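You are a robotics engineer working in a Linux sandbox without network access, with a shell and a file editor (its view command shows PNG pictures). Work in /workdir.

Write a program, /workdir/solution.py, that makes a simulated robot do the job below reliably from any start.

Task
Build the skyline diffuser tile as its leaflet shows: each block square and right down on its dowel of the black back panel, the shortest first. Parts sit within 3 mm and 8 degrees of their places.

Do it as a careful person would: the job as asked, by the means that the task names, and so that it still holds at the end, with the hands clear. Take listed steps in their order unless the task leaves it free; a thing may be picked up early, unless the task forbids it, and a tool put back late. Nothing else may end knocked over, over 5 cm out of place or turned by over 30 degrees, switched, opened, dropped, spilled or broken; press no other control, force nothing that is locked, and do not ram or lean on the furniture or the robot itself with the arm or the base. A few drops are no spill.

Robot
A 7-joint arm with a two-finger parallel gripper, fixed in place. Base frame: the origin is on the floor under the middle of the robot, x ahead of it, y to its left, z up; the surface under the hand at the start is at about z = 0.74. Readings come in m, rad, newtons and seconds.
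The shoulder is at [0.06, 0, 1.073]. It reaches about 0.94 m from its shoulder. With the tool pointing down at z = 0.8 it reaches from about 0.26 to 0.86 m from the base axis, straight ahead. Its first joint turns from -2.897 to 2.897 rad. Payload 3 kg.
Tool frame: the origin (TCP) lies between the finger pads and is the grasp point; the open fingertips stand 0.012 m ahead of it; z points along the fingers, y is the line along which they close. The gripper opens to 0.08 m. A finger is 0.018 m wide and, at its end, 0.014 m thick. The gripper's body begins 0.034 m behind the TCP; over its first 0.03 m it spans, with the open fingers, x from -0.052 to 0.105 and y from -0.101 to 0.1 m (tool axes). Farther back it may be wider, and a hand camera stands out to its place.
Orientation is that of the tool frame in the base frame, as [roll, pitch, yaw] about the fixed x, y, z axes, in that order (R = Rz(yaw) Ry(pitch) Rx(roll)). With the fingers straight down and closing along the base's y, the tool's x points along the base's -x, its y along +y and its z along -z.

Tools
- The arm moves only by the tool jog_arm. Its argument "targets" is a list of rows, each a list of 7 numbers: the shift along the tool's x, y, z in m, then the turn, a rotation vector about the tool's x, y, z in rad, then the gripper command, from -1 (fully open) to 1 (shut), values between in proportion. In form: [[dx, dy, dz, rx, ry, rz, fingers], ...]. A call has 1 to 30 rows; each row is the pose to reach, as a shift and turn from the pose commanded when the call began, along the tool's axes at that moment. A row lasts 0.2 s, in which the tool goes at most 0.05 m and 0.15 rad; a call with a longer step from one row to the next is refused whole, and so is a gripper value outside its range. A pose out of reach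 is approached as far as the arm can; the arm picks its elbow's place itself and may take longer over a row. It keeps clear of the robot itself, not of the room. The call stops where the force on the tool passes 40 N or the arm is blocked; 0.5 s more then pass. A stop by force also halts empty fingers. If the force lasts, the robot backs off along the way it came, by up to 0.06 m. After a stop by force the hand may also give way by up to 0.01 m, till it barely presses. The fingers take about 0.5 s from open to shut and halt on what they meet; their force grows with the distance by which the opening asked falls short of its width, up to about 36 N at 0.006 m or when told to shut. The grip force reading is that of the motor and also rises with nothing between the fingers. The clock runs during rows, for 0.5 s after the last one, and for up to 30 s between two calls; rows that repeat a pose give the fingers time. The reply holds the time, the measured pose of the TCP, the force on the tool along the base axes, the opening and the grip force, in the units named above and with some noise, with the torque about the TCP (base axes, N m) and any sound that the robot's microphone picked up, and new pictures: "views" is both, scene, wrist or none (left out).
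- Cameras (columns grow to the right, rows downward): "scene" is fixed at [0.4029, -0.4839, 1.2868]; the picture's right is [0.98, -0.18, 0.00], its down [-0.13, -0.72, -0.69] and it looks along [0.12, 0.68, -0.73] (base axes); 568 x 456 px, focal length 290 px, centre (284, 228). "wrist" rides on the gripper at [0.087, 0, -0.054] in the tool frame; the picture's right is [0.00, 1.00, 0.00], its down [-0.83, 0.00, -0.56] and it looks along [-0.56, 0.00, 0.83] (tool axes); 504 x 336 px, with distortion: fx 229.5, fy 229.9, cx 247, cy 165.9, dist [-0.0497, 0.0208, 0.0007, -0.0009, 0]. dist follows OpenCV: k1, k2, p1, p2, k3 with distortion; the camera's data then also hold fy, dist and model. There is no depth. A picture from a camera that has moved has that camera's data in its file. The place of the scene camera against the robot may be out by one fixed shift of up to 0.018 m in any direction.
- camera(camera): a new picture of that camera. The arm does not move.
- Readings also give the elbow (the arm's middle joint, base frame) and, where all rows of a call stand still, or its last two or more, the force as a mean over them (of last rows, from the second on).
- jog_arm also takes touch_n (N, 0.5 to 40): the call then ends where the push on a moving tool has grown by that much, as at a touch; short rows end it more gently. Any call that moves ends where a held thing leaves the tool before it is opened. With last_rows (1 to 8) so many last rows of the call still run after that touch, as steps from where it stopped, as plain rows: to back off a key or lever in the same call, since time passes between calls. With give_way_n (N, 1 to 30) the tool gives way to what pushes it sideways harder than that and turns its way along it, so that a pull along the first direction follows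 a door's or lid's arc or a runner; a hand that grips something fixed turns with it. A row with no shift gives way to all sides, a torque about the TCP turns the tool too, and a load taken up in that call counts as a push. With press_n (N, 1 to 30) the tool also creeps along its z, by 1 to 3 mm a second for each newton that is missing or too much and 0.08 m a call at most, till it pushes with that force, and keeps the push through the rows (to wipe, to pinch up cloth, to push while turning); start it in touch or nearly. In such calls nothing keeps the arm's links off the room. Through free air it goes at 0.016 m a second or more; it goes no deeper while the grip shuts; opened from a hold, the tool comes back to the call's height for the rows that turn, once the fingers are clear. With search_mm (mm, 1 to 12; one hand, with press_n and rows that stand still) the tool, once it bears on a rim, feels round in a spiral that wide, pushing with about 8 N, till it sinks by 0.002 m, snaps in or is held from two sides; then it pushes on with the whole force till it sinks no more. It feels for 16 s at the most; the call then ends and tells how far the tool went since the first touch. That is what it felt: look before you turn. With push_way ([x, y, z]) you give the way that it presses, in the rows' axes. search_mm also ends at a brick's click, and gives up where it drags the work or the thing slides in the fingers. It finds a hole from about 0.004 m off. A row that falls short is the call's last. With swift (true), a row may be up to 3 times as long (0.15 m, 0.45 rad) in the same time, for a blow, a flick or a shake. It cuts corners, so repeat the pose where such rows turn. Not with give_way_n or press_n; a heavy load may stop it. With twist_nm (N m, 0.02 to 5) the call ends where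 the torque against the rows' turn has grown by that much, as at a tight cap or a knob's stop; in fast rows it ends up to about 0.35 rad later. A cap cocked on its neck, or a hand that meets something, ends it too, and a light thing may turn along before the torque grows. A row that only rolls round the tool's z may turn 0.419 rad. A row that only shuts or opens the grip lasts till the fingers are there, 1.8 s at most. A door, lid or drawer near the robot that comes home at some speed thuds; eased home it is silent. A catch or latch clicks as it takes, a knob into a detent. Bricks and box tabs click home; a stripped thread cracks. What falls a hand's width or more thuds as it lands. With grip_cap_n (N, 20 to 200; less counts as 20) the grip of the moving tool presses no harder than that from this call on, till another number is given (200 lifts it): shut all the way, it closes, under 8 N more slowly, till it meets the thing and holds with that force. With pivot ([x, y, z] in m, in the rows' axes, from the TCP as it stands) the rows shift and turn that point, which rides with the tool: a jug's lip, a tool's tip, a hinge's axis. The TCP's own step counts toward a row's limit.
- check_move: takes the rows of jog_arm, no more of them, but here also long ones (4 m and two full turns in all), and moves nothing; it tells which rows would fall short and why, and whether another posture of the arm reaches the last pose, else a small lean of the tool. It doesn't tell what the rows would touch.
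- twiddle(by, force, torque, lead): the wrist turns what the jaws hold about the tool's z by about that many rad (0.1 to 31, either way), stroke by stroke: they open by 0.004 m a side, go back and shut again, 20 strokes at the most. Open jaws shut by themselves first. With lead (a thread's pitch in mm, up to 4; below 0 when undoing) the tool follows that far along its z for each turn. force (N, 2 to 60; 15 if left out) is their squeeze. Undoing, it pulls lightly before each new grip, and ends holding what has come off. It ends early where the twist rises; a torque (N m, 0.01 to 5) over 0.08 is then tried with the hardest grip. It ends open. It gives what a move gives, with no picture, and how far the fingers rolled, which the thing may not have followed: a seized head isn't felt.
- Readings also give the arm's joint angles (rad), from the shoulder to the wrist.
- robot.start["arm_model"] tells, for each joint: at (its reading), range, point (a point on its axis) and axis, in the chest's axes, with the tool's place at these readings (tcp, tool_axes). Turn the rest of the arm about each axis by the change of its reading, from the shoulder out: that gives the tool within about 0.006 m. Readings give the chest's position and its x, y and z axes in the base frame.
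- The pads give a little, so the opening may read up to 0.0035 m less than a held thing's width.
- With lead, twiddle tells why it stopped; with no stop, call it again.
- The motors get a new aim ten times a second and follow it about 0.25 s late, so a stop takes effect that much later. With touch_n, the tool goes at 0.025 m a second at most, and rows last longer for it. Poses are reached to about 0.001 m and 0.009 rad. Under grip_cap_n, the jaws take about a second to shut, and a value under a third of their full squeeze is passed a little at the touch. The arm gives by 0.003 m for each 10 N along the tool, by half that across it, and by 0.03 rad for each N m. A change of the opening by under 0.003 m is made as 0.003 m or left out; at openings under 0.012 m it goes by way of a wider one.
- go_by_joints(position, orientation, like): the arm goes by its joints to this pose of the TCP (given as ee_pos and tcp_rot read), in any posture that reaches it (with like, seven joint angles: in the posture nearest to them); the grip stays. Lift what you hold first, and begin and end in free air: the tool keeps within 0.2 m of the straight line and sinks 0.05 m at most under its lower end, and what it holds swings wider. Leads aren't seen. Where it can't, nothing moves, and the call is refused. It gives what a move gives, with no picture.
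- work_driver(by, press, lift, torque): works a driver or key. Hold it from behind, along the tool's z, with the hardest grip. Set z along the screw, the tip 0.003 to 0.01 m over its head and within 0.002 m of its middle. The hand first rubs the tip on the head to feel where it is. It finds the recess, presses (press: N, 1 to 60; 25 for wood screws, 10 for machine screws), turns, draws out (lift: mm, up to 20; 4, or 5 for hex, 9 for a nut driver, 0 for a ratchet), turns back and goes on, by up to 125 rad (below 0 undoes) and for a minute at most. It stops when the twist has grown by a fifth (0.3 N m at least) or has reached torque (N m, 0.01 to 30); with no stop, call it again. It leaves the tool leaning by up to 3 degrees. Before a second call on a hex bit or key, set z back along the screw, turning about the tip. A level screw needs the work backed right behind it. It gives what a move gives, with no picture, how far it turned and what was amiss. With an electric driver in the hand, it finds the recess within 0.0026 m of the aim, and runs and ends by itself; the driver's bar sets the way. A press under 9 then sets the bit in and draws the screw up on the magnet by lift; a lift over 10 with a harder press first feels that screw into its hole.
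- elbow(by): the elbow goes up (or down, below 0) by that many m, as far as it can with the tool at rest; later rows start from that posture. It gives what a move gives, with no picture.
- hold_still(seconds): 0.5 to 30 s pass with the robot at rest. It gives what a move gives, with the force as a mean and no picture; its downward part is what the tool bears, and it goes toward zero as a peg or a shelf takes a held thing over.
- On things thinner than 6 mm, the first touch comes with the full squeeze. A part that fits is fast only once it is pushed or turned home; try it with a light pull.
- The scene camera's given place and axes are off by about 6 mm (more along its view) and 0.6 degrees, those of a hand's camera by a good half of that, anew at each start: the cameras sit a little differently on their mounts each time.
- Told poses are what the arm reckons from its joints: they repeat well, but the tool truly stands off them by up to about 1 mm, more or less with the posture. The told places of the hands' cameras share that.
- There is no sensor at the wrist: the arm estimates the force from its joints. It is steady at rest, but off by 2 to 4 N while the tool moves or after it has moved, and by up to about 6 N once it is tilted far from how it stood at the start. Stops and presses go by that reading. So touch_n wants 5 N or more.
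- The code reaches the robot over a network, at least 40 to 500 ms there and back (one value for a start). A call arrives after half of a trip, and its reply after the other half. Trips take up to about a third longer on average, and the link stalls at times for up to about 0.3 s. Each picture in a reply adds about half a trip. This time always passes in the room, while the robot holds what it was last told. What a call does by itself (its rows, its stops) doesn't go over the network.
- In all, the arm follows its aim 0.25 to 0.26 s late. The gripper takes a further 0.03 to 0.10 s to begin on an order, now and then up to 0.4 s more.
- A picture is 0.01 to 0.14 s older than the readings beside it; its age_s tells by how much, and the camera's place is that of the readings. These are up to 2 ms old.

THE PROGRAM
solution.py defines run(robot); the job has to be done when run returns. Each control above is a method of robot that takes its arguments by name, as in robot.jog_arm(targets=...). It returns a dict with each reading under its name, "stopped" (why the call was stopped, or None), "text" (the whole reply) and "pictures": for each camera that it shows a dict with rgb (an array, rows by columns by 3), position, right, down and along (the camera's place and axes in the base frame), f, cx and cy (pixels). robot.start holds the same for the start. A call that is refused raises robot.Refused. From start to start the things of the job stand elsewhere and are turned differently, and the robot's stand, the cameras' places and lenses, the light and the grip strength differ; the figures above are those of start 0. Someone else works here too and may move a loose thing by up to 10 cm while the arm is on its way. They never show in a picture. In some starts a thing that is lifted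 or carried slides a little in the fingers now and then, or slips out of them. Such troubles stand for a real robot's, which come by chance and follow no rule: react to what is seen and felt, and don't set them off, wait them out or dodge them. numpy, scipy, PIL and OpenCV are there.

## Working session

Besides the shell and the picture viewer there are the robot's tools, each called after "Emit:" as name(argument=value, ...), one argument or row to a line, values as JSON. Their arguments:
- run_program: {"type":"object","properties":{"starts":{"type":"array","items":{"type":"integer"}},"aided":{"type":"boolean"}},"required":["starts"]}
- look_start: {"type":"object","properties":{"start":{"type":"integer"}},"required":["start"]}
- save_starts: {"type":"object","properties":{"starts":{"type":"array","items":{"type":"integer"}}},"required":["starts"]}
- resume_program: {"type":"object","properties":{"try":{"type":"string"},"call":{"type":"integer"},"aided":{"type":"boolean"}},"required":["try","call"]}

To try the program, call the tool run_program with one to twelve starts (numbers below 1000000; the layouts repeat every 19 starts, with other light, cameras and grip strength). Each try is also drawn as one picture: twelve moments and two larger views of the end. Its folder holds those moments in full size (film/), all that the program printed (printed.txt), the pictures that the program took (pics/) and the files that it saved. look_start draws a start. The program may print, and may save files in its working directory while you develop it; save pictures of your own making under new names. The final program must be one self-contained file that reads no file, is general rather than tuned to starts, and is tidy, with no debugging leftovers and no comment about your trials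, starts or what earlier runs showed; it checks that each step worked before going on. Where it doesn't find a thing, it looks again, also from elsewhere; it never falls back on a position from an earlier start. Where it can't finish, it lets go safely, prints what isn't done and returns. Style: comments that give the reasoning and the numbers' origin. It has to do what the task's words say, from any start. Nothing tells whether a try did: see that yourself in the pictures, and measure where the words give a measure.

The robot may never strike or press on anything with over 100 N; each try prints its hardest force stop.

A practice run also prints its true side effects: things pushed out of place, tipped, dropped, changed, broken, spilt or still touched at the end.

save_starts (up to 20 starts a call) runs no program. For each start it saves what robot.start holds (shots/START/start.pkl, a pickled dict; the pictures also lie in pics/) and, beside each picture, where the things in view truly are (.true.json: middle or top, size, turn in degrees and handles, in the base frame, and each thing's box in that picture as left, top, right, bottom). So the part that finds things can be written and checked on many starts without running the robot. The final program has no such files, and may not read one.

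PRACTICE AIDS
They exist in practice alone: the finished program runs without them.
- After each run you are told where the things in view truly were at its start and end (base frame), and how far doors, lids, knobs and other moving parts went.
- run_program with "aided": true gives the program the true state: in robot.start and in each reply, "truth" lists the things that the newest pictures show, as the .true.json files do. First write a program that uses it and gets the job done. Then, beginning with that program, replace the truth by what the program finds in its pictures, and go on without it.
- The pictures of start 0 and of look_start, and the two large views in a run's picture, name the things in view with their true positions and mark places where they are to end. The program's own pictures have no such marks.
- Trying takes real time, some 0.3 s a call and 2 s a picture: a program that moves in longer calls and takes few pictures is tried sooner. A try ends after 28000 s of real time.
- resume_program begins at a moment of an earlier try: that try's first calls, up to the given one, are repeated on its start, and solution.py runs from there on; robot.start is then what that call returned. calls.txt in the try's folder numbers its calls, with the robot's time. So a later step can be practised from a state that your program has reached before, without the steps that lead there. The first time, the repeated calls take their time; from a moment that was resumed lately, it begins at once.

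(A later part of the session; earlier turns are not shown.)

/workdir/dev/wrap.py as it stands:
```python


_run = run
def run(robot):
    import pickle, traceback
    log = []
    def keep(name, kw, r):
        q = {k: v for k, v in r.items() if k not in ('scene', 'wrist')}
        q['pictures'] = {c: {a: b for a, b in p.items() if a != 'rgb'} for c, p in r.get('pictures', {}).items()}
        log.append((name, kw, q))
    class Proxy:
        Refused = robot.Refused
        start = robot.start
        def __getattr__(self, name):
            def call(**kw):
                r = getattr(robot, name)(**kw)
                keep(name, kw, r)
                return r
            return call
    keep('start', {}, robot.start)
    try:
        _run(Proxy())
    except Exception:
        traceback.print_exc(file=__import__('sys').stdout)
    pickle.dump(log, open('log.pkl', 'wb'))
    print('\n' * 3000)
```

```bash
        for force in (20, 32, 38):
            before = self.foot_height()
            self.arm.feel(-UP * (max(before, 0) + 0.025), force)
            print("   pressed", force, round(self.foot_height() * 1000, 1))  #D
            if self.foot_height() < SEATED:
                return

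    def insert(self, slot, goal):
        """Sets the held block on its dowel and presses it right down."""
        arm, bench = self.arm, self.bench
        hover = self.stages(slot, 0)[0][0] + 0.025
        bench.travel(self.tool_for(shifted(goal, UP * hover)))
        # The hole's chamfer catches the dowel from about 3 mm off; further tries ring that area.
        ring = [0.0025 * turn(angle * UP)[0] for angle in np.arange(6) * np.pi / 3]
        for attempt, aside in enumerate([np.zeros(3)] * 2 + ring):
            self.measure_held()
            if clearances(self.tool_for(goal)[None], hand_parts(RELEASE), bench.fixed(slot) + bench.loose).min() < 0:
                raise Setback("the block has slid too far in the fingers")
            self.lower(slot, goal, aside, 0.003 if attempt else 0.0015)
            print("   rest", ((apply(arm.tool @ bench.held.at, -UP * bench.held.size[2] / 2) - bench.panel.foot(slot)) * 1000).round(1), (difference(goal, arm.tool @ self.bench.held.at)[3:] * 1000).round(0))  #D
            if self.foot_height() < DOWEL[2] - 0.004:       # higher up it stands on the dowel's tip
                self.press_home()
                if self.foot_height() < DOWEL[2] / 2:
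                    return
            arm.rise(max(hover - self.foot_height(), 0))
        raise Setback("the block does not go onto its dowel")

    def let_go(self):
        """Opens the fingers and lifts them off the block."""
        self.bench.held = None
        self.arm.set_fingers(RELEASE)
        self.arm.rise(0.06)

    def set_down(self, goal):
        """Sets the held block on the table."""
        arm, bench = self.arm, self.bench
        bench.travel(self.tool_for(shifted(goal, UP * 0.03)))
        self.measure_held()
        arm.glide(self.tool_for(shifted(goal, UP * 0.012)))
        if arm.feel(-UP * 0.03):
            raise Setback("the block does not reach the table")
        bench.loose.append(bench.held.moved_to(goal))
        self.let_go()

    def check_placed(self, slot):
        self.arm.lift_elbow()
        if not self.bench.measure_placed([self.arm.look()], slot):
            raise Setback("the block is not seen on its dowel")

    # --- The steps

    def shift_block(self, move, depth=0):
        """Makes a move to the table, or first sets aside the tallest block that is in its way."""
        if not move.in_way:
            self.take(move)
            return self.set_down(move.goal)
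        block = max(move.in_way, key=lambda other: other.top)
        aside = self.choose([block], self.table_goals(block, avoid=[move.block.centre, move.goal[:3, 3]]))
        if aside is None or depth > 2:
            raise Setback(f"a {block.colour} block is in the way and cannot be moved")
        self.shift_block(aside, depth + 1)

    def stand_up(self, block):
        """Stands a fallen block on the table. One upside down, or hemmed in, is first laid in the open."""
        move = (self.choose([block], self.table_goals(block))
                or self.choose([block], self.table_goals(block, lying=True)))
        if move is None:
            raise Setback(f"no way was found to take the fallen {block.colour} block")
        self.shift_block(move)

    def fill(self, slot):
        """Sets a block into the slot, or prepares for that by moving one to a better place."""
        bench, colour = self.bench, self.bench.plan[slot]
        blocks = [block for block in bench.loose if block.colour == colour]
        if not blocks:
            raise Setback(f"no {colour} block was found")
        seated = bench.panel.seated(slot, colour)
        move = self.choose(blocks, [(seated.at @ quarter, 0) for quarter in QUARTER_TURNS], slot)
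        if move is None:        # no one grip suits both ends
            return self.stand_up(blocks[0])
        if move.in_way:
            return self.shift_block(move)
        self.take(move)
        self.insert(slot, move.goal)
        bench.placed[slot] = seated
        self.let_go()
        self.check_placed(slot)

    def true_up(self, slot):
        """Grips a block that is on its dowel, turns it square, and presses it down with shut fingers."""
        arm, bench, block = self.arm, self.bench, self.bench.placed[slot]
        turned = wrap(heading(block.axes[:, 0]) - bench.panel.yaw, np.pi / 2)
        move = self.choose([block], [(nudged(block.at, np.r_[0, 0, 0, -turned * UP]), 0)], slot)
        if move is None:
            raise Setback(f"no way was found to take hold of the {block.colour} block on the panel")
        if move.in_way:
            return self.shift_block(move)
        if abs(turned) > SQUARE:
            self.take(move)
            arm.glide(self.tool_for(move.goal))
            self.let_go()
        axes = (move.goal @ move.grip)[:3, :3]
        tips = np.concatenate([finger_points(0, side) for side in (-1, 1)]) @ axes.T
        lowest = tips[tips[:, 2] < tips[:, 2].min() + 0.001].mean(0)
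        top = bench.panel.foot(slot) + UP * block.size[2]
        bench.travel(pose(top - lowest + UP * 0.025, axes))
        arm.set_fingers(0)
        arm.feel(-UP * 0.05, 38)
        print("   tamped", round((arm.tool[2, 3] + lowest[2] - top[2]) * 1000, 1))  #D
        arm.rise(0.06)
        arm.set_fingers(RELEASE)
        self.check_placed(slot)

    def free_the_hand(self):
        """Leaves the hand empty and above the blocks, whatever it was doing."""
        arm, bench = self.arm, self.bench
        if arm.holding:
            block = bench.held.moved_to(arm.tool @ bench.held.at)
            for place, _ in self.free_places(block):
                with suppress(Setback):
                    if arm.holding:
                        self.set_down(pose(place + UP * block.size[2] / 2, turn(heading(block.axes[:, 0]) * UP)))
        if arm.holding:     # no place could be reached: put it down on whatever lies below
            arm.feel(-UP * (self.foot_height() + 0.03))
        bench.held = None
        arm.set_fingers(max(arm.opening, OPENINGS[1]))
        arm.rise(max(bench.table + 0.13 - arm.aim[2, 3], 0))

    def step(self):
        """Does the next thing that needs doing. Returns False if nothing does."""
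        bench = self.bench
        faulty = [slot for slot in bench.placed if bench.faulty(slot) and self.repairs[slot] < 2]
        fallen = [block for block in bench.loose if not bench.stands(block)]
        empty = [slot for slot in SLOTS if slot not in bench.placed]
        if fallen:
            self.stand_up(max(fallen, key=lambda block: block.top))
        elif faulty:
            self.repairs[faulty[0]] += 1
            self.true_up(faulty[0])
        elif empty:
            self.fill(min(empty, key=lambda slot: HEIGHTS[bench.plan[slot]]))
        return bool(fallen or faulty or empty)

    def build(self):
        bench = self.bench
        self.repairs = dict.fromkeys(SLOTS, 0)
        bench.survey()
        most = idle = 0
        while idle < 14:
            most, idle = max(most, len(bench.placed)), 0 if len(bench.placed) > most else idle + 1
            try:
                if not self.step():
                    bench.inspect_tile()
                    if not self.step():
                        return
            except Setback as setback:
                print(f"{setback}; looking again")
                self.failed += self.tried
                self.tried = []
                with suppress(Setback):
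                    self.free_the_hand()
                bench.search()
        raise GiveUp("no progress")


def run(robot):
    builder = Builder(robot)
    builder.build()
E
./build.sh
cat > t15.py <<'E'
from lib import *
import lib,time
from t7 import prep
class A: pass
for d in sorted(glob.glob('/workdir/runs/00[6789]_*')):
    views,panel,T=prep(d); t0=time.time()
    b=Bench(A()); b.panel=Panel(shifted(panel.at,UP*(.752-panel.top))); b.plan,l=read_leaflet(views[3],b.panel); b.leaflets=[l]
    out=[]; lib.print=lambda *a: out.append(a)
    f=b.standing_blocks(views[:4]); del lib.print
    tt=[t for t in T if 'diffuser block' in t['name']]
    ok=sum(min(np.linalg.norm(x.centre-t['centre']) for t in tt if t['name'].startswith(x.colour))<0.005 for x in f)
    o=other_leaflets(views[3],b.panel,f+[l])
    print(d[-8:],len(f),ok,sorted(float(a[3]) for a in out if 'stand' in a[0])[:3],[(a[1],float(a[3])) for a in out if 'rej' in a[0]][:3],[apply(np.linalg.inv(panel.at)@x.at,LEAFLET*(-.5,.5,-.5)).round(3)[:2] for x in o],'%.0fs'%(time.time()-t0))
E
python3 t15.py
```

```text
6_start7 10 10 [0.68, 0.69, 0.79] [] [array([ 0.146, -0.346])] 4s
7_start1 10 10 [0.57, 0.63, 0.73] [] [array([ 0.146, -0.352])] 3s
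_start12 10 10 [0.72, 0.77, 0.79] [] [array([ 0.146, -0.346])] 3s
_start15 10 10 [0.66, 0.67, 0.71] [('orange', 0.23), ('white', 0.22), ('orange', 0.21)] [array([ 0.148, -0.348])] 3s
_start17 10 10 [0.49, 0.67, 0.72] [] [array([ 0.145, -0.345])] 3s
_start18 10 10 [0.61, 0.74, 0.76] [] [array([ 0.146, -0.347])] 3s
_start19 10 10 [0.64, 0.65, 0.71] [] [array([ 0.145, -0.346])] 2s
7_start2 10 10 [0.57, 0.57, 0.65] [('white', 0.21)] [array([ 0.146, -0.345])] 3s
7_start3 10 10 [0.75, 0.76, 0.78] [] [array([ 0.145, -0.346])] 2s
7_start4 10 10 [0.72, 0.73, 0.74] [] [array([ 0.144, -0.344])] 2s
7_start9 10 10 [0.62, 0.67, 0.72] [('white', 0.2)] [array([ 0.145, -0.347])] 3s
_start19 10 10 [0.65, 0.67, 0.68] [] [array([ 0.146, -0.345])] 2s
_start20 10 10 [0.62, 0.67, 0.69] [] [array([ 0.146, -0.352])] 2s
_start21 10 10 [0.63, 0.7, 0.77] [('white', 0.21)] [array([ 0.145, -0.345])] 3s
_start22 10 10 [0.62, 0.63, 0.75] [] [array([ 0.144, -0.346])] 3s
_start23 9 9 [0.65, 0.73, 0.79] [] [array([ 0.145, -0.344])] 3s
_start26 10 10 [0.62, 0.68, 0.71] [('white', 0.22), ('orange', 0.21)] [array([ 0.146, -0.347])] 4s
_start28 10 10 [0.66, 0.7, 0.78] [] [array([ 0.145, -0.345])] 3s
_start31 10 10 [0.68, 0.73, 0.75] [('white', 0.24)] [array([ 0.146, -0.345])] 3s
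_start37 10 10 [0.6, 0.69, 0.73] [] [array([ 0.146, -0.348])] 3s
```

```bash
cd /workdir/dev; wc -l parts/*.py wrap.py; cat build.sh; cat parts/10_head.py parts/20_geometry.py parts/30_view.py
```

```text
   89 parts/10_head.py
  139 parts/20_geometry.py
  169 parts/30_view.py
  120 parts/40_panel.py
   90 parts/45_leaflet.py
  163 parts/50_blocks.py
  125 parts/60_arm.py
  121 parts/70_plan.py
  639 parts/80_job.py
   26 wrap.py
 1681 total
#!/bin/sh
cd /workdir/dev; cat parts/*.py "$@" wrap.py > ../solution.py; python3 -m py_compile ../solution.py
"""Builds the skyline diffuser tile.

The program finds the back panel, calibrates the hand camera on it and reads the colour plan
from the leaflet. Then it takes the blocks, shortest first. Each is looked at before the grip,
measured in the hand over its dowel, lowered by feel past its neighbours, pressed down and
checked in a picture. A block that has been moved or dropped is searched for again, and stood
up if it has fallen over.

Lengths are in m, angles in rad, forces in N. Poses are 4 x 4 matrices in the base frame.
"""
import itertools
from contextlib import suppress
from dataclasses import dataclass
from functools import cached_property

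import cv2
import numpy as np
from scipy.ndimage import gaussian_filter1d, maximum_filter
from scipy.optimize import linear_sum_assignment
from scipy.spatial.transform import Rotation

# --- The kit: sizes of the parts, measured once. Where they stand is found in every run. ---
TABLE = 0.74                    # the work surface, from the robot's description
SIDE = 0.040                    # every block is 40 mm square
HEIGHTS = {"white": 0.028, "orange": 0.043, "teal": 0.058, "grey": 0.073, "brown": 0.088}
PANEL = np.array([0.101, 0.224, 0.012])     # front to back, left to right, thickness
LABEL = np.array([0.008, 0.060])            # the yellow FRONT label, at the front edge
CLAMP = np.array([0.026, 0.028, 0.026])     # holds each end of the panel; bolt head included
PITCH = 0.041                   # between dowels, which leaves 1 mm between blocks
DOWEL = np.array([0.008, 0.008, 0.014])
SLOTS = list(itertools.product(range(2), range(5)))     # (row from the front, column from the left)
LEAFLET = np.array([0.10, 0.42, 0.297])     # an A3 sheet, and the depth of the stand behind it
LEAFLET_LEAN = 0.45
DRAWING_SCALE = 0.335           # the drawing FROM ABOVE, against the real panel
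DRAWING_HEIGHT = 0.063          # of its middle over the table
DRAWING_ASIDE = 0.151           # from its middle to the sheet's

# Colours as (brightness, red over green, blue over green), all logarithms and all relative to
# the wooden table in the same picture, which cancels the light and the camera's colour cast.
# Per colour: a face that looks up, a face that looks sideways, and the spread about them.
TONES = {
    "white": ((0.35, -0.15, 0.28), (-0.40, -0.02, 0.12), (0.35, 0.07, 0.10)),
    "orange": ((-0.30, 0.45, -0.35), (-1.00, 0.58, -0.65), (0.45, 0.15, 0.35)),
    "teal": ((-0.43, -0.85, 0.35), (-1.00, -0.75, 0.24), (0.50, 0.28, 0.20)),
    "grey": ((-0.22, -0.18, 0.37), (-0.75, -0.09, 0.26), (0.30, 0.07, 0.10)),
    "brown": ((-0.74, 0.13, 0.12), (-1.20, 0.19, -0.03), (0.32, 0.08, 0.15)),
}
# The same for the printed colours, relative to the paper round them.
PRINTED = {"white": (-0.26, 0.01, -0.05), "orange": (-0.89, 0.63, -0.49), "teal": (-1.06, -0.57, 0.03),
           "grey": (-0.83, -0.01, 0.04), "brown": (-1.24, 0.24, -0.14)}
PRINT_SPREAD = np.array([0.15, 0.12, 0.15])

# --- The robot, from its description. ---
SHOULDER = np.array([0.06, 0.0, 1.073])
FULLY_OPEN = 0.08
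OPENINGS = (0.068, 0.052)       # to take a block: 14 or 6 mm to spare on each side
RELEASE = 0.047                 # to let go of it between its neighbours
FINGERTIP = 0.012               # ahead of the TCP
CAMERA = np.array([0.087, 0.0, -0.054])     # in the tool frame
CAMERA_SLANT = 0.595            # between the camera's view and the fingers
UP = np.array([0.0, 0.0, 1.0])

# --- How the work is done. ---
TOUCH = 10                      # the force reading is off by up to 6 N while the arm moves
SEATED = 0.0018                 # how far above the panel a block may measure; the task allows 3 mm
SQUARE = 0.045                  # how far it may be turned; by then a corner fills the 1 mm gap
SURE = 0.3                      # the least certainty for a block; a perfect match would give 1
CELL = 0.003                    # of the grid on which blocks are looked for
APPROACH = 0.09                 # above a grip: there the fingers clear the tallest block

# Places for the hand as (x, y, z, yaw, lean) in the panel's frame.
OVERVIEW = ((-0.06, 0.11, 0.38, 0, 0.33), (-0.06, -0.18, 0.38, 0, 0.33))
OUTSKIRTS = ((-0.2, 0.05, 0.38, 0, 0.45), (-0.2, -0.3, 0.38, 0, 0.45), (0, -0.35, 0.38, 0, 0.1),
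             (0, 0.1, 0.38, 0, 0.1))
READING_PLACES = ((0.06, -0.10, 0.24, 0, -0.1), (0.06, -0.2, 0.3, 0, -0.1), (0.06, 0.05, 0.3, 0, -0.2),
                  (0, 0, 0.3, 1.5, -0.4), (0, 0, 0.3, -1.5, -0.4))
TILE_PLACES = ((-0.06, 0.05, 0.21, 0, 0.3), (-0.09, -0.05, 0.21, 0, 0.15))
CALIBRATION_PLACES = ((0, 0.04, 0.14, -np.pi / 2, 0), (-0.07, 0, 0.14, 0, -0.3), (0, 0, 0.14, 0, 0.3),
                      (0, -0.04, 0.14, np.pi / 2, 0))


class Setback(Exception):
    """A step did not work out; the block is looked for again and taken afresh."""


class GiveUp(Exception):
    """The job cannot be finished."""


# ------------------------------------------------------------------------------ geometry

def pose(position=(0, 0, 0), axes=np.eye(3)):
    matrix = np.eye(4)
    matrix[:3, :3], matrix[:3, 3] = axes, position
    return matrix


def turn(vector):
    return Rotation.from_rotvec(vector).as_matrix()


def turn_vector(axes):
    return Rotation.from_matrix(axes).as_rotvec()


def apply(matrix, points):
    return np.asarray(points) @ matrix[:3, :3].T + matrix[:3, 3]


def shifted(matrix, shift):
    return pose(matrix[:3, 3] + shift, matrix[:3, :3])


def nudged(matrix, change):
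    """The pose shifted by change[:3] and turned about its origin by change[3:], in base axes."""
    return pose(matrix[:3, 3] + change[:3], turn(change[3:6]) @ matrix[:3, :3])


def difference(start, end):
    """The change for which nudged(start, change) is end."""
    return np.r_[end[:3, 3] - start[:3, 3], turn_vector(end[:3, :3] @ start[:3, :3].T)]


def unit(vectors):
    return vectors / (np.linalg.norm(vectors, axis=-1, keepdims=True) + 1e-12)


def wrap(angle, period=2 * np.pi):
    return (angle + period / 2) % period - period / 2


def heading(vector):
    return np.arctan2(vector[..., 1], vector[..., 0])


def lattice(*axes):
    """All combinations of the given values, one to a row."""
    return np.stack(np.meshgrid(*axes, indexing="ij"), -1).reshape(-1, len(axes))


def pointing_down(yaw, lean=0.0):
    """Tool axes: fingers down, the camera looking towards yaw, tipped further down by lean."""
    return turn(yaw * UP) @ turn([0, np.pi + lean, 0])


QUARTER_TURNS = [pose(axes=turn(k * np.pi / 2 * UP)) for k in range(4)]


class Box:
    """A cuboid with its pose at its middle. A block's z axis runs from its hole to its top."""

    def __init__(self, at, size, colour=None):
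        self.at, self.size, self.colour = at, np.asarray(size, float), colour

    @property
    def centre(self):
        return self.at[:3, 3]

    @property
    def axes(self):
        return self.at[:3, :3]

    @property
    def corners(self):
        return apply(self.at, lattice(*[(-0.5, 0.5)] * 3) * self.size)

    @property
    def top(self):
        return self.corners[:, 2].max()

    @property
    def tilt(self):
        return np.arccos(np.clip(self.axes[2, 2], -1, 1))

    def moved_to(self, at):
        return Box(at, self.size, self.colour)

    def distance(self, points):
        """From each point to the surface; below zero inside."""
        excess = np.abs((points - self.centre) @ self.axes) - self.size / 2
        return np.linalg.norm(np.maximum(excess, 0), axis=-1) + np.minimum(excess.max(-1), 0)


def block_at(colour, at):
    return Box(at, (SIDE, SIDE, HEIGHTS[colour]), colour)


class Panel:
    """The back panel: origin in the middle of its top, x to the back, y to the left."""

    def __init__(self, at):
        self.at = at
        self.yaw = heading(at[:, 0])
        self.top = at[2, 3]

    def point(self, x, y, z=0.0):
        return apply(self.at, [x, y, z])

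    def foot(self, slot):
        return self.point((slot[0] - 0.5) * PITCH, (2 - slot[1]) * PITCH)

    def box(self, centre, size):
        return Box(pose(centre, self.at[:3, :3]), size)

    @property
    def board(self):
        return self.box(self.point(0, 0, -PANEL[2] / 2), PANEL)

    @property
    def clamps(self):
        # A clamp stands on the table and overlaps the panel's end by 5 mm.
        y = PANEL[1] / 2 - 0.005 + CLAMP[1] / 2
        return [self.box(self.point(0, side * y, CLAMP[2] / 2 - PANEL[2]), CLAMP) for side in (-1, 1)]

    def dowel(self, slot):
        return self.box(self.foot(slot) + UP * DOWEL[2] / 2, DOWEL)

    def seated(self, slot, colour):
        return block_at(colour, pose(self.foot(slot) + UP * HEIGHTS[colour] / 2, self.at[:3, :3]))


def finger_points(opening, side):
    """Points on a finger in the tool frame: 18 mm wide, 14 mm thick at its end, thicker above."""
    sections = ((FINGERTIP, 0.009, 0.014), (-0.008, 0.0095, 0.019), (-0.034, 0.0105, 0.027))
    return np.array([[x * half_width, side * (opening / 2 + y * thickness), z]
                     for z, half_width, thickness in sections for x in (-1, 0, 1) for y in (0, 0.5, 1)])


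# ------------------------------------------------------------------------------ pictures

def tool_pose(reply):
    return pose(reply["ee_pos"], Rotation.from_euler("xyz", reply["tcp_rot"]).as_matrix())


def sample(image, pixels, outside=0.0):
    """The image's values at an array of (column, row) positions."""
    flat = np.clip(pixels, -9, 9999).reshape(-1, 2).astype(np.float32)
    count = len(flat)
    sheet = np.pad(flat, ((0, 256 - count % 256), (0, 0))).reshape(-1, 256, 2)
    values = cv2.remap(image, sheet, None, cv2.INTER_LINEAR, borderValue=(outside,) * 4)
    return values.reshape(-1, *image.shape[2:])[:count].reshape(pixels.shape[:-1] + image.shape[2:])


def tones(rgb, reference):
    """Brightness and hue relative to a reference colour; the offset tames the grain in shadows."""
    red, green, blue = np.moveaxis(np.log((rgb + 4) / (reference + 4)), -1, 0)
    return np.stack([(red + green + blue) / 3, red - green, blue - green], -1).astype(np.float32)


def likeness(tone, mean, spread):
    """1 for the very colour, a half at two spreads from it, then falling fast."""
    return 1 / (1 + (np.sum(((tone - mean) / spread) ** 2, -1) / 4) ** 2)


class View:
    """A picture and its camera. The mount is the hand camera's correction, in its own axes."""

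    def __init__(self, reply, camera="wrist", mount=np.eye(4)):
        picture = reply["pictures"][camera]
        self.rgb = picture["rgb"].astype(np.float32)
        self.focal = np.array([picture["f"], picture.get("fy", picture["f"])])
        self.middle = np.array([picture["cx"], picture["cy"]])
        self.lens = picture.get("dist", np.zeros(5))
        axes = np.array([picture["right"], picture["down"], picture["along"]]).T
        self.told = pose(picture["position"], Rotation.from_matrix(axes).as_matrix())
        self.mount = mount
        self.tool = tool_pose(reply)
        self.fingers = [apply(self.tool, finger_points(reply["width"], side))
                        for side in (-1, 1) if camera == "wrist"]

    @property
    def at(self):
        return self.told @ self.mount

    @property
    def eye(self):
        return self.at[:3, 3]

    def project(self, points):
        """Pixels of points. Points behind or far beside the camera land outside the picture."""
        local = (points - self.eye) @ self.at[:3, :3]
        flat = local[..., :2] / np.maximum(local[..., 2:], 1e-4)
        flat = flat * np.minimum(1, 3 / (np.linalg.norm(flat, axis=-1, keepdims=True) + 1e-9))
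        x, y = flat[..., 0], flat[..., 1]
        k1, k2, p1, p2, k3 = self.lens
        r2 = x * x + y * y
        gain = 1 + r2 * (k1 + r2 * (k2 + r2 * k3))
        bent = [x * gain + 2 * p1 * x * y + p2 * (r2 + 2 * x * x),
                y * gain + p1 * (r2 + 2 * y * y) + 2 * p2 * x * y]
        return np.stack(bent, -1) * self.focal + self.middle

    def on_level(self, pixels, height):
        """The points at the given height that are seen at these pixels."""
        flat = cv2.undistortPoints(((pixels - self.middle) / self.focal)[:, None], np.eye(3), np.array(self.lens))
        rays = np.c_[flat[:, 0], np.ones(len(flat))] @ self.at[:3, :3].T
        return self.eye + rays * (height - self.eye[2]) / np.minimum(rays[:, 2:], -1e-3)

    def cover(self, bodies, margin):
        """1 where convex bodies, each given by points, cover the picture, widened by margin px."""
        mask = np.zeros(self.rgb.shape[:2], np.uint8)
        for points in bodies:
            if np.all((points - self.eye) @ self.at[:3, 2] > 0.01):
                cv2.fillConvexPoly(mask, cv2.convexHull(np.rint(self.project(points)).astype(np.int32)), 1)
        return cv2.dilate(mask, np.ones((2 * margin + 1,) * 2, np.uint8)).astype(np.float32)

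    def clear(self, boxes=(), fingers=True):
        """1 where neither the picture's border, nor the fingers, nor these boxes are in the way."""
        mask = 1 - self.cover([box.corners for box in boxes] + self.fingers * fingers, 4)
        mask[:4] = mask[-4:] = mask[:, :4] = mask[:, -4:] = 0
        return mask

    @cached_property
    def tone(self):
        smooth = cv2.GaussianBlur(self.rgb, (0, 0), 0.9)
        red, green, blue = np.moveaxis(smooth + 1, -1, 0)
        # The table's light wood is the yellowest large area; orange things have too little green.
        # Only its lit part is taken, so that the hand's shadow does not count.
        yellow = (green - blue) * (abs(green / red - 0.8) < 0.16)
        return tones(smooth, np.median(smooth[yellow >= 0.72 * np.percentile(yellow, 97.5)], axis=0))

    @cached_property
    def wood(self):
        """1 on the bare table, lit or shaded. Shade makes the wood a little redder."""
        light, red, blue = np.moveaxis(self.tone, -1, 0)
        shade = np.minimum(light, 0)
        return ((light > -1.1) & (abs(red + 0.06 * shade) < 0.11) & (abs(blue - 0.1 * shade) < 0.17)
                ).astype(np.float32)

    @cached_property
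    def contrast(self):
        """Colours on a logarithmic scale, so that an edge is as strong in shade as in light."""
        return np.log(self.rgb + 20)

    @cached_property
    def slopes(self):
        """The structure tensor (xx, xy, yy) of the colours: edge strength for any direction."""
        smooth = cv2.GaussianBlur(self.contrast, (0, 0), 0.9)
        dx, dy = (cv2.Sobel(smooth, -1, *order, scale=1 / 8) for order in ((1, 0), (0, 1)))
        return np.stack([(dx * dx).mean(-1), (dx * dy).mean(-1), (dy * dy).mean(-1)], -1)

    def normals(self, points, tangents):
        """Pixels of points on edges, and the direction across each edge in the picture."""
        pixels = self.project(points)
        along = unit(self.project(points + 1e-4 * tangents) - pixels)
        return pixels, along[..., ::-1] * (1, -1)

    def find_edges(self, points, tangents, reach, rise=None):
        """Looks up to reach px across each expected edge for the real one.

        rise, if given, holds per point a direction in space and the colour that grows that way.
        Returns the offsets in px, the edges' strengths, and how far, in px per m, each point's
        image moves across its edge when the point moves.
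        """
        pixels, across = self.normals(points, tangents)
        lever = np.stack([np.sum((self.project(points + 1e-4 * axis) - pixels) * across, -1) / 1e-4
                          for axis in np.eye(3)], -1)
        if rise is not None:
            flip = np.sign(np.sum(lever * rise[0], -1, keepdims=True))
            across, lever = across * flip, lever * flip
        # Profiles in quarter pixels, 2 px longer at both ends for the filter, and 5 px wide.
        steps = np.arange(-reach - 2, reach + 2.1, 0.25)
        line = pixels[:, None] + steps[:, None] * across[:, None]
        along = across[:, None, ::-1] * (1, -1)
        profile = np.mean([sample(self.rgb, line + k * along) for k in range(-2, 3)], axis=0)
        slope = 4 * gaussian_filter1d(profile, 3, axis=1, order=1)
        # The edge is placed on the plain values, where blur is even-handed, and rated as contrast.
        slope = np.linalg.norm(slope, axis=-1) / np.sqrt(3) if rise is None else np.sum(slope * rise[1][:, None], -1)
        rows = np.arange(len(points))
        peak = 8 + np.argmax(slope[:, 8:-8] * (1 - 0.3 * (steps[8:-8] / reach) ** 2), axis=1)
        for _ in range(2):
            peak += np.argmax([slope[rows, peak + k] for k in (-1, 0, 1)], axis=0) - 1
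        before, at, after = (slope[rows, peak + k] for k in (-1, 0, 1))
        offset = steps[peak] + 0.25 * np.clip((before - after) / (2 * (before - 2 * at + after) - 1e-9), -1, 1)
        strength = at / (profile[rows, peak].mean(-1) + 20) * ((at >= before) & (at >= after))
        return offset, strength, lever


def robust_step(rows, offsets, weights, scale, pull, leeway):
    """The change of some parameters that best explains the edges' offsets.

    rows: px per unit of each parameter. Offsets beyond scale px count less and less (Cauchy).
    pull: the change that leads back to what was believed before; leeway: how sure that was.
    """
    rows = rows * leeway
    step = np.zeros(len(leeway))
    for _ in range(8):
        weight = weights / (1 + ((offsets - rows @ step) / scale) ** 2) / scale ** 2
        step = np.linalg.solve(rows.T * weight @ rows + np.eye(len(leeway)),
                               rows.T * weight @ offsets + pull / leeway)
    return step * leeway


def rigid_rows(points, lever, origin):
    """How the edges move in the picture when their body shifts, or turns about origin."""
    return np.c_[lever, np.cross(points - origin, lever)]
```

```bash
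cd /workdir/dev; cat parts/60_arm.py parts/70_plan.py wrap.py
```

```text
# ------------------------------------------------------------------------------ the arm

def azimuth(position):
    return heading(position - SHOULDER)


def twist(at):
    """The hand's yaw against the arm's direction, counted as the last joint can turn it.

    That joint's range lets the hand turn from about -120 to +210 degrees.
    """
    yaw = heading(at[..., :3, 1]) - np.pi / 2
    return wrap(yaw - azimuth(at[..., :3, 3]) - np.pi / 4) + np.pi / 4


def way(start, end, step, angle):
    """Poses along a straight line, at most step and angle apart, starting and ending gently."""
    yaws = [twist(at) + azimuth(at[:3, 3]) for at in (start, end)]
    leans = [turn(-yaw * UP) @ at[:3, :3] for yaw, at in zip(yaws, (start, end))]
    shift, spin = end[:3, 3] - start[:3, 3], yaws[1] - yaws[0]
    tip = turn_vector(leans[1] @ leans[0].T)
    # The eased pace peaks at 1.5 times its mean.
    count = int(1.5 * max(np.linalg.norm(shift) / step, (abs(spin) + np.linalg.norm(tip)) / angle)) + 1
    shares = [s * s * (3 - 2 * s) for s in np.arange(1, count + 1) / count]
    return [pose(start[:3, 3] + s * shift, turn((yaws[0] + s * spin) * UP) @ turn(s * tip) @ leans[0])
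            for s in shares]


class Arm:
    """Moves the tool to poses in the base frame, and notices when a held block is lost."""

    def __init__(self, robot):
        self.robot = robot
        self.reply = robot.start
        self.aim = self.tool        # rows count from the commanded pose, so that is kept track of
        self.opening = FULLY_OPEN
        self.holding = False
        self.mount = np.eye(4)

    @property
    def tool(self):
        return tool_pose(self.reply)

    def rows(self, poses):
        rows, before = [], np.zeros(3)
        for at in poses:
            step = np.linalg.inv(self.aim) @ at
            spin = turn_vector(step[:3, :3])
            # Past half a turn the vector has to grow on, or the hand would go back the other way.
            before = min(spin, spin - 2 * np.pi * unit(spin), key=lambda vector: np.linalg.norm(vector - before))
            rows.append(np.r_[step[:3, 3], before, 1 - 2 * self.opening / FULLY_OPEN].tolist())
        return rows

    def jog(self, poses, **options):
        """Runs through the poses. Returns False if the hand met something on the way."""
        for first in range(0, len(poses), 20):
            part = poses[first:first + 20]
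            self.reply = self.robot.jog_arm(targets=self.rows(part), **options)
            short = "out of reach" in self.reply["text"]
            self.aim = self.tool if self.reply["stopped"] or short else part[-1]
            if self.holding and self.reply["width"] < SIDE / 2:
                self.holding = False
                raise Setback("the block slipped out of the fingers")
            if short:
                raise Setback("a pose was out of reach")
            if self.reply["stopped"]:
                return False
        return True

    def move(self, poses):
        """A move that should meet nothing; two rows at rest let the arm catch up with its aim."""
        if not self.jog(poses + poses[-1:] * 2):
            raise Setback("a move was stopped: " + self.reply["stopped"])

    def go(self, *targets):
        """A brisk move through free air, from one target to the next."""
        step = 0.035 if self.holding else 0.045
        self.move([at for start, end in zip((self.aim,) + targets, targets) for at in way(start, end, step, 0.14)])
        # Joint friction leaves the tool a little off its aim, any way round. Leaning towards the
        # readings evens that out and keeps the reckoned aim from drifting.
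        self.aim = nudged(self.aim, 0.4 * difference(self.aim, self.tool))

    def glide(self, target):
        """A slow move next to other things. It takes out the error that the readings show."""
        self.move(way(self.aim, nudged(self.aim, difference(self.tool, target)), 0.015, 0.05))

    def rise(self, by):
        self.move(way(self.aim, shifted(self.aim, UP * by), 0.02, 0.05))

    def feel(self, shifts, force=TOUCH, step=0.0025):
        """A slow move through shifts from the present aim. Returns False if it ends at a touch."""
        shifts = np.r_[np.zeros((1, 3)), np.atleast_2d(shifts)]
        poses = [shifted(self.aim, shift) for start, end in zip(shifts, shifts[1:])
                 for shift in np.linspace(start, end, int(np.linalg.norm(end - start) / step) + 2)[1:]]
        return self.jog(poses + poses[-1:], touch_n=force)

    def set_fingers(self, opening):
        self.opening, self.holding = opening, False
        self.jog([self.aim] * 3)

    def lift_elbow(self):
        """The elbow drifts aside as the arm works, which leaves the other joints less room."""
        self.reply = self.robot.elbow(by=0.3)

    def unwind(self):
        """Brings the third joint back to its middle. The hand may swing wide: only for use high up."""
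        if abs(self.reply["joint angles"][2]) > 1:
            upright = [azimuth(self.tool[:3, 3]), 0, 0, 2, 0, 1.3, -twist(self.tool)]
            with suppress(self.robot.Refused):
                self.reply = self.robot.go_by_joints(position=list(self.reply["ee_pos"]),
                                                     orientation=list(self.reply["tcp_rot"]), like=upright)
                self.aim = self.tool

    def can_reach(self, *targets):
        """Whether the arm can go through these poses, one after the other, from where it is."""
        poses = [at for start, end in zip((self.aim,) + targets, targets) for at in way(start, end, 1.0, 1.5)]
        with suppress(self.robot.Refused):      # more turning in all than can be checked
            return "would fall short" not in self.robot.check_move(targets=self.rows(poses))["text"]
        return False

    def look(self):
        picture = self.robot.camera(camera="wrist")
        return View({**self.reply, **picture}, mount=self.mount)


# ------------------------------------------------------------------------------ planning grips

def hand_parts(opening):
    """The hand as boxes in the tool frame, from the robot's description and its pictures."""
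    spans = [((-0.052, 0.052), (-0.102, 0.102), (-0.10, -0.034)),       # the gripper's body
             ((0.052, 0.106), (-0.025, 0.025), (-0.08, -0.034)),        # the camera on its stalk
             ((-0.065, 0.065), (-0.065, 0.065), (-0.30, -0.10))]        # the wrist
    for side in (-1, 1):
        for thickness, along in ((0.015, (-0.002, FINGERTIP)), (0.026, (-0.034, -0.002))):
            spans.append(((-0.0095, 0.0095), sorted(side * (opening / 2 + np.array([0, thickness]))), along))
    return [Box(pose(np.mean(span, 1)), np.ptp(span, axis=1)) for span in np.array(spans)]


def clearances(poses, parts, obstacles):
    """For each pose of the parts and each obstacle, the gap between them; below 0 if they meet.

    Two boxes are apart if their shadows on some axis are. Their six own axes and the nine
    directions across one edge of each are all that need to be tried.
    """
    at = poses[:, None] @ np.array([part.at for part in parts])
    half = np.array([part.size for part in parts]) / 2
    gaps = np.zeros((len(poses), len(obstacles)))
    for k, box in enumerate(obstacles):
        gap = box.distance(at[..., :3, 3]) - np.linalg.norm(half, axis=1)
        near = np.nonzero(gap < 0.04)       # for the others this rough figure will do
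        centres = (at[near][:, None, :3, 3] - box.centre) @ box.axes
        axes = box.axes.T @ at[near][:, :3, :3]
        own = np.swapaxes(axes, 1, 2)
        tried = np.concatenate([np.broadcast_to(np.eye(3), own.shape), own,
                                unit(np.cross(own[:, :, None], np.eye(3))).reshape(-1, 9, 3)], axis=1)
        gap[near] = (abs(np.sum(tried * centres, -1)) - abs(tried) @ box.size / 2
                     - np.sum(abs(tried @ axes) * half[near[1], None], -1)).max(-1)
        gaps[:, k] = gap.min(1)
    return gaps


def stretch(poses):
    """How far the wrist would be from the shoulder. The arm's links add up to 0.719 m.

    The wrist lies 0.207 m behind the TCP and 0.088 m aside, at best towards the shoulder.
    """
    along = poses[..., :3, 2]
    flange = poses[..., :3, 3] - 0.207 * along - SHOULDER
    ahead = np.sum(flange * along, -1)
    return np.hypot(ahead, np.linalg.norm(flange - ahead[..., None] * along, axis=-1) - 0.088)


def strain(poses):
    """The cost of tool poses for the arm: leaning, stretching, folding, or turning the hand far round.

    The elbow folds no further than to a stretch of 0.21 m, and that has to hold on the way up too.
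    """
    lean = np.arccos(np.clip(-poses[..., 2, 2], -1, 1))
    turned, far = twist(poses), stretch(poses)
    near = np.min([stretch(pose(UP * rise) @ poses) for rise in (0, 0.06, 0.12)], axis=0)
    cost = (lean / 0.5) ** 2 + 0.15 * turned ** 2 + 40 * np.maximum(far - 0.67, 0) + 40 * np.maximum(0.26 - near, 0)
    possible = (lean < 1.06) & (far < 0.713) & (near > 0.22) & (turned > -1.9) & (turned < 3.35)
    return np.where(possible, cost, np.inf)


def grips(block):
    """The tool's poses in the block's frame that hold two opposite sides, and their costs."""
    tips = np.radians(np.arange(0, 360, 10))
    ends = block.size[2] / 2 - np.array([-0.001, 0.003, 0.010, 0.018])
    poses = np.array([pose((x, 0, z), pointing_down(0, tip))
                      for x, z, tip in lattice((-0.01, 0, 0.01), np.r_[ends, -ends], tips)])
    shape = block.moved_to(np.eye(4))
    poses = poses[clearances(poses, hand_parts(FULLY_OPEN)[:3], [shape])[:, 0] > 0.006]
    pad = lattice(np.linspace(-0.008, 0.008, 5), [0], np.linspace(-0.011, 0.011, 12))
    covered = np.mean(shape.distance(pad @ np.swapaxes(poses[:, :3, :3], 1, 2) + poses[:, None, :3, 3]) < 0, 1)
    # A full pad holds best, but a deep grip hides more of the block from the camera.
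    buried = np.maximum(-shape.distance(poses[:, :3, 3]) - 0.012, 0)
    poses, cost = poses[covered > 0.4], (4 * (1 - covered) + 100 * buried)[covered > 0.4]
    return np.concatenate([quarter @ poses for quarter in QUARTER_TURNS]), np.tile(cost, 4)


def placing_cost(block, at, grip_poses, opening, fixed, loose):
    """The cost of each grip with the block at a pose, and which loose blocks are in its way."""
    tools = at @ grip_poses
    # A grip off the block's middle has to bear its weight with the pads' twist.
    cost = strain(tools) + 60 * np.linalg.norm((tools[:, :3, 3] - at[:3, 3])[:, :2], axis=1)
    in_way = np.zeros((len(tools), len(loose)), bool)
    some = np.flatnonzero(cost < np.inf)
    gaps = clearances(tools[some], hand_parts(opening), fixed + loose)
    in_way[some] = gaps[:, len(fixed):] < 0.005
    cost[some] += np.sum(np.clip(1 - gaps / 0.015, 0, 1) ** 2, 1) + 15 * in_way[some].sum(1)
    cost[some[gaps[:, :len(fixed)].min(1) < 0.0025]] = np.inf
    return cost, in_way


@dataclass
class Move:
    """A way to take a block and to set it down at a goal."""
    cost: float
    block: Box
    grip: np.ndarray        # the tool's pose in the block's frame
    opening: float          # of the fingers on the way down to the block
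    goal: np.ndarray        # the block's pose at the end
    in_way: list            # loose blocks that have to be cleared away first


def possible_moves(block, goals, fixed, loose):
    """Ways to bring the block to one of the goals, given as (pose, cost); the cheapest first."""
    others = [other for other in loose if other is not block]
    grip_poses, cost = grips(block)
    # A wide opening forgives more, a narrow one fits between things.
    wide, narrow = (placing_cost(block, block.at, grip_poses, opening, fixed, others) for opening in OPENINGS)
    use_wide = wide[0] < narrow[0] + 0.5
    cost = cost + np.where(use_wide, wide[0], narrow[0] + 0.5)
    in_way = np.where(use_wide[:, None], wide[1], narrow[1])
    some = np.flatnonzero(cost < np.inf)
    moves = []
    for goal, goal_cost in goals:
        there, in_way_there = placing_cost(block, goal, grip_poses[some], RELEASE, fixed, others)
        total = cost[some] + there + goal_cost
        moves += [Move(total[k], block, grip_poses[some[k]], OPENINGS[not use_wide[some[k]]], goal,
                       list(itertools.compress(others, in_way[some[k]] | in_way_there[k])))
                  for k in np.argsort(total)[:25] if total[k] < np.inf]
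    return sorted(moves, key=lambda move: move.cost)




_run = run
def run(robot):
    import pickle, traceback
    log = []
    def keep(name, kw, r):
        q = {k: v for k, v in r.items() if k not in ('scene', 'wrist')}
        q['pictures'] = {c: {a: b for a, b in p.items() if a != 'rgb'} for c, p in r.get('pictures', {}).items()}
        log.append((name, kw, q))
    class Proxy:
        Refused = robot.Refused
        start = robot.start
        def __getattr__(self, name):
            def call(**kw):
                r = getattr(robot, name)(**kw)
                keep(name, kw, r)
                return r
            return call
    keep('start', {}, robot.start)
    try:
        _run(Proxy())
    except Exception:
        traceback.print_exc(file=__import__('sys').stdout)
    pickle.dump(log, open('log.pkl', 'wb'))
    print('\n' * 3000)
```

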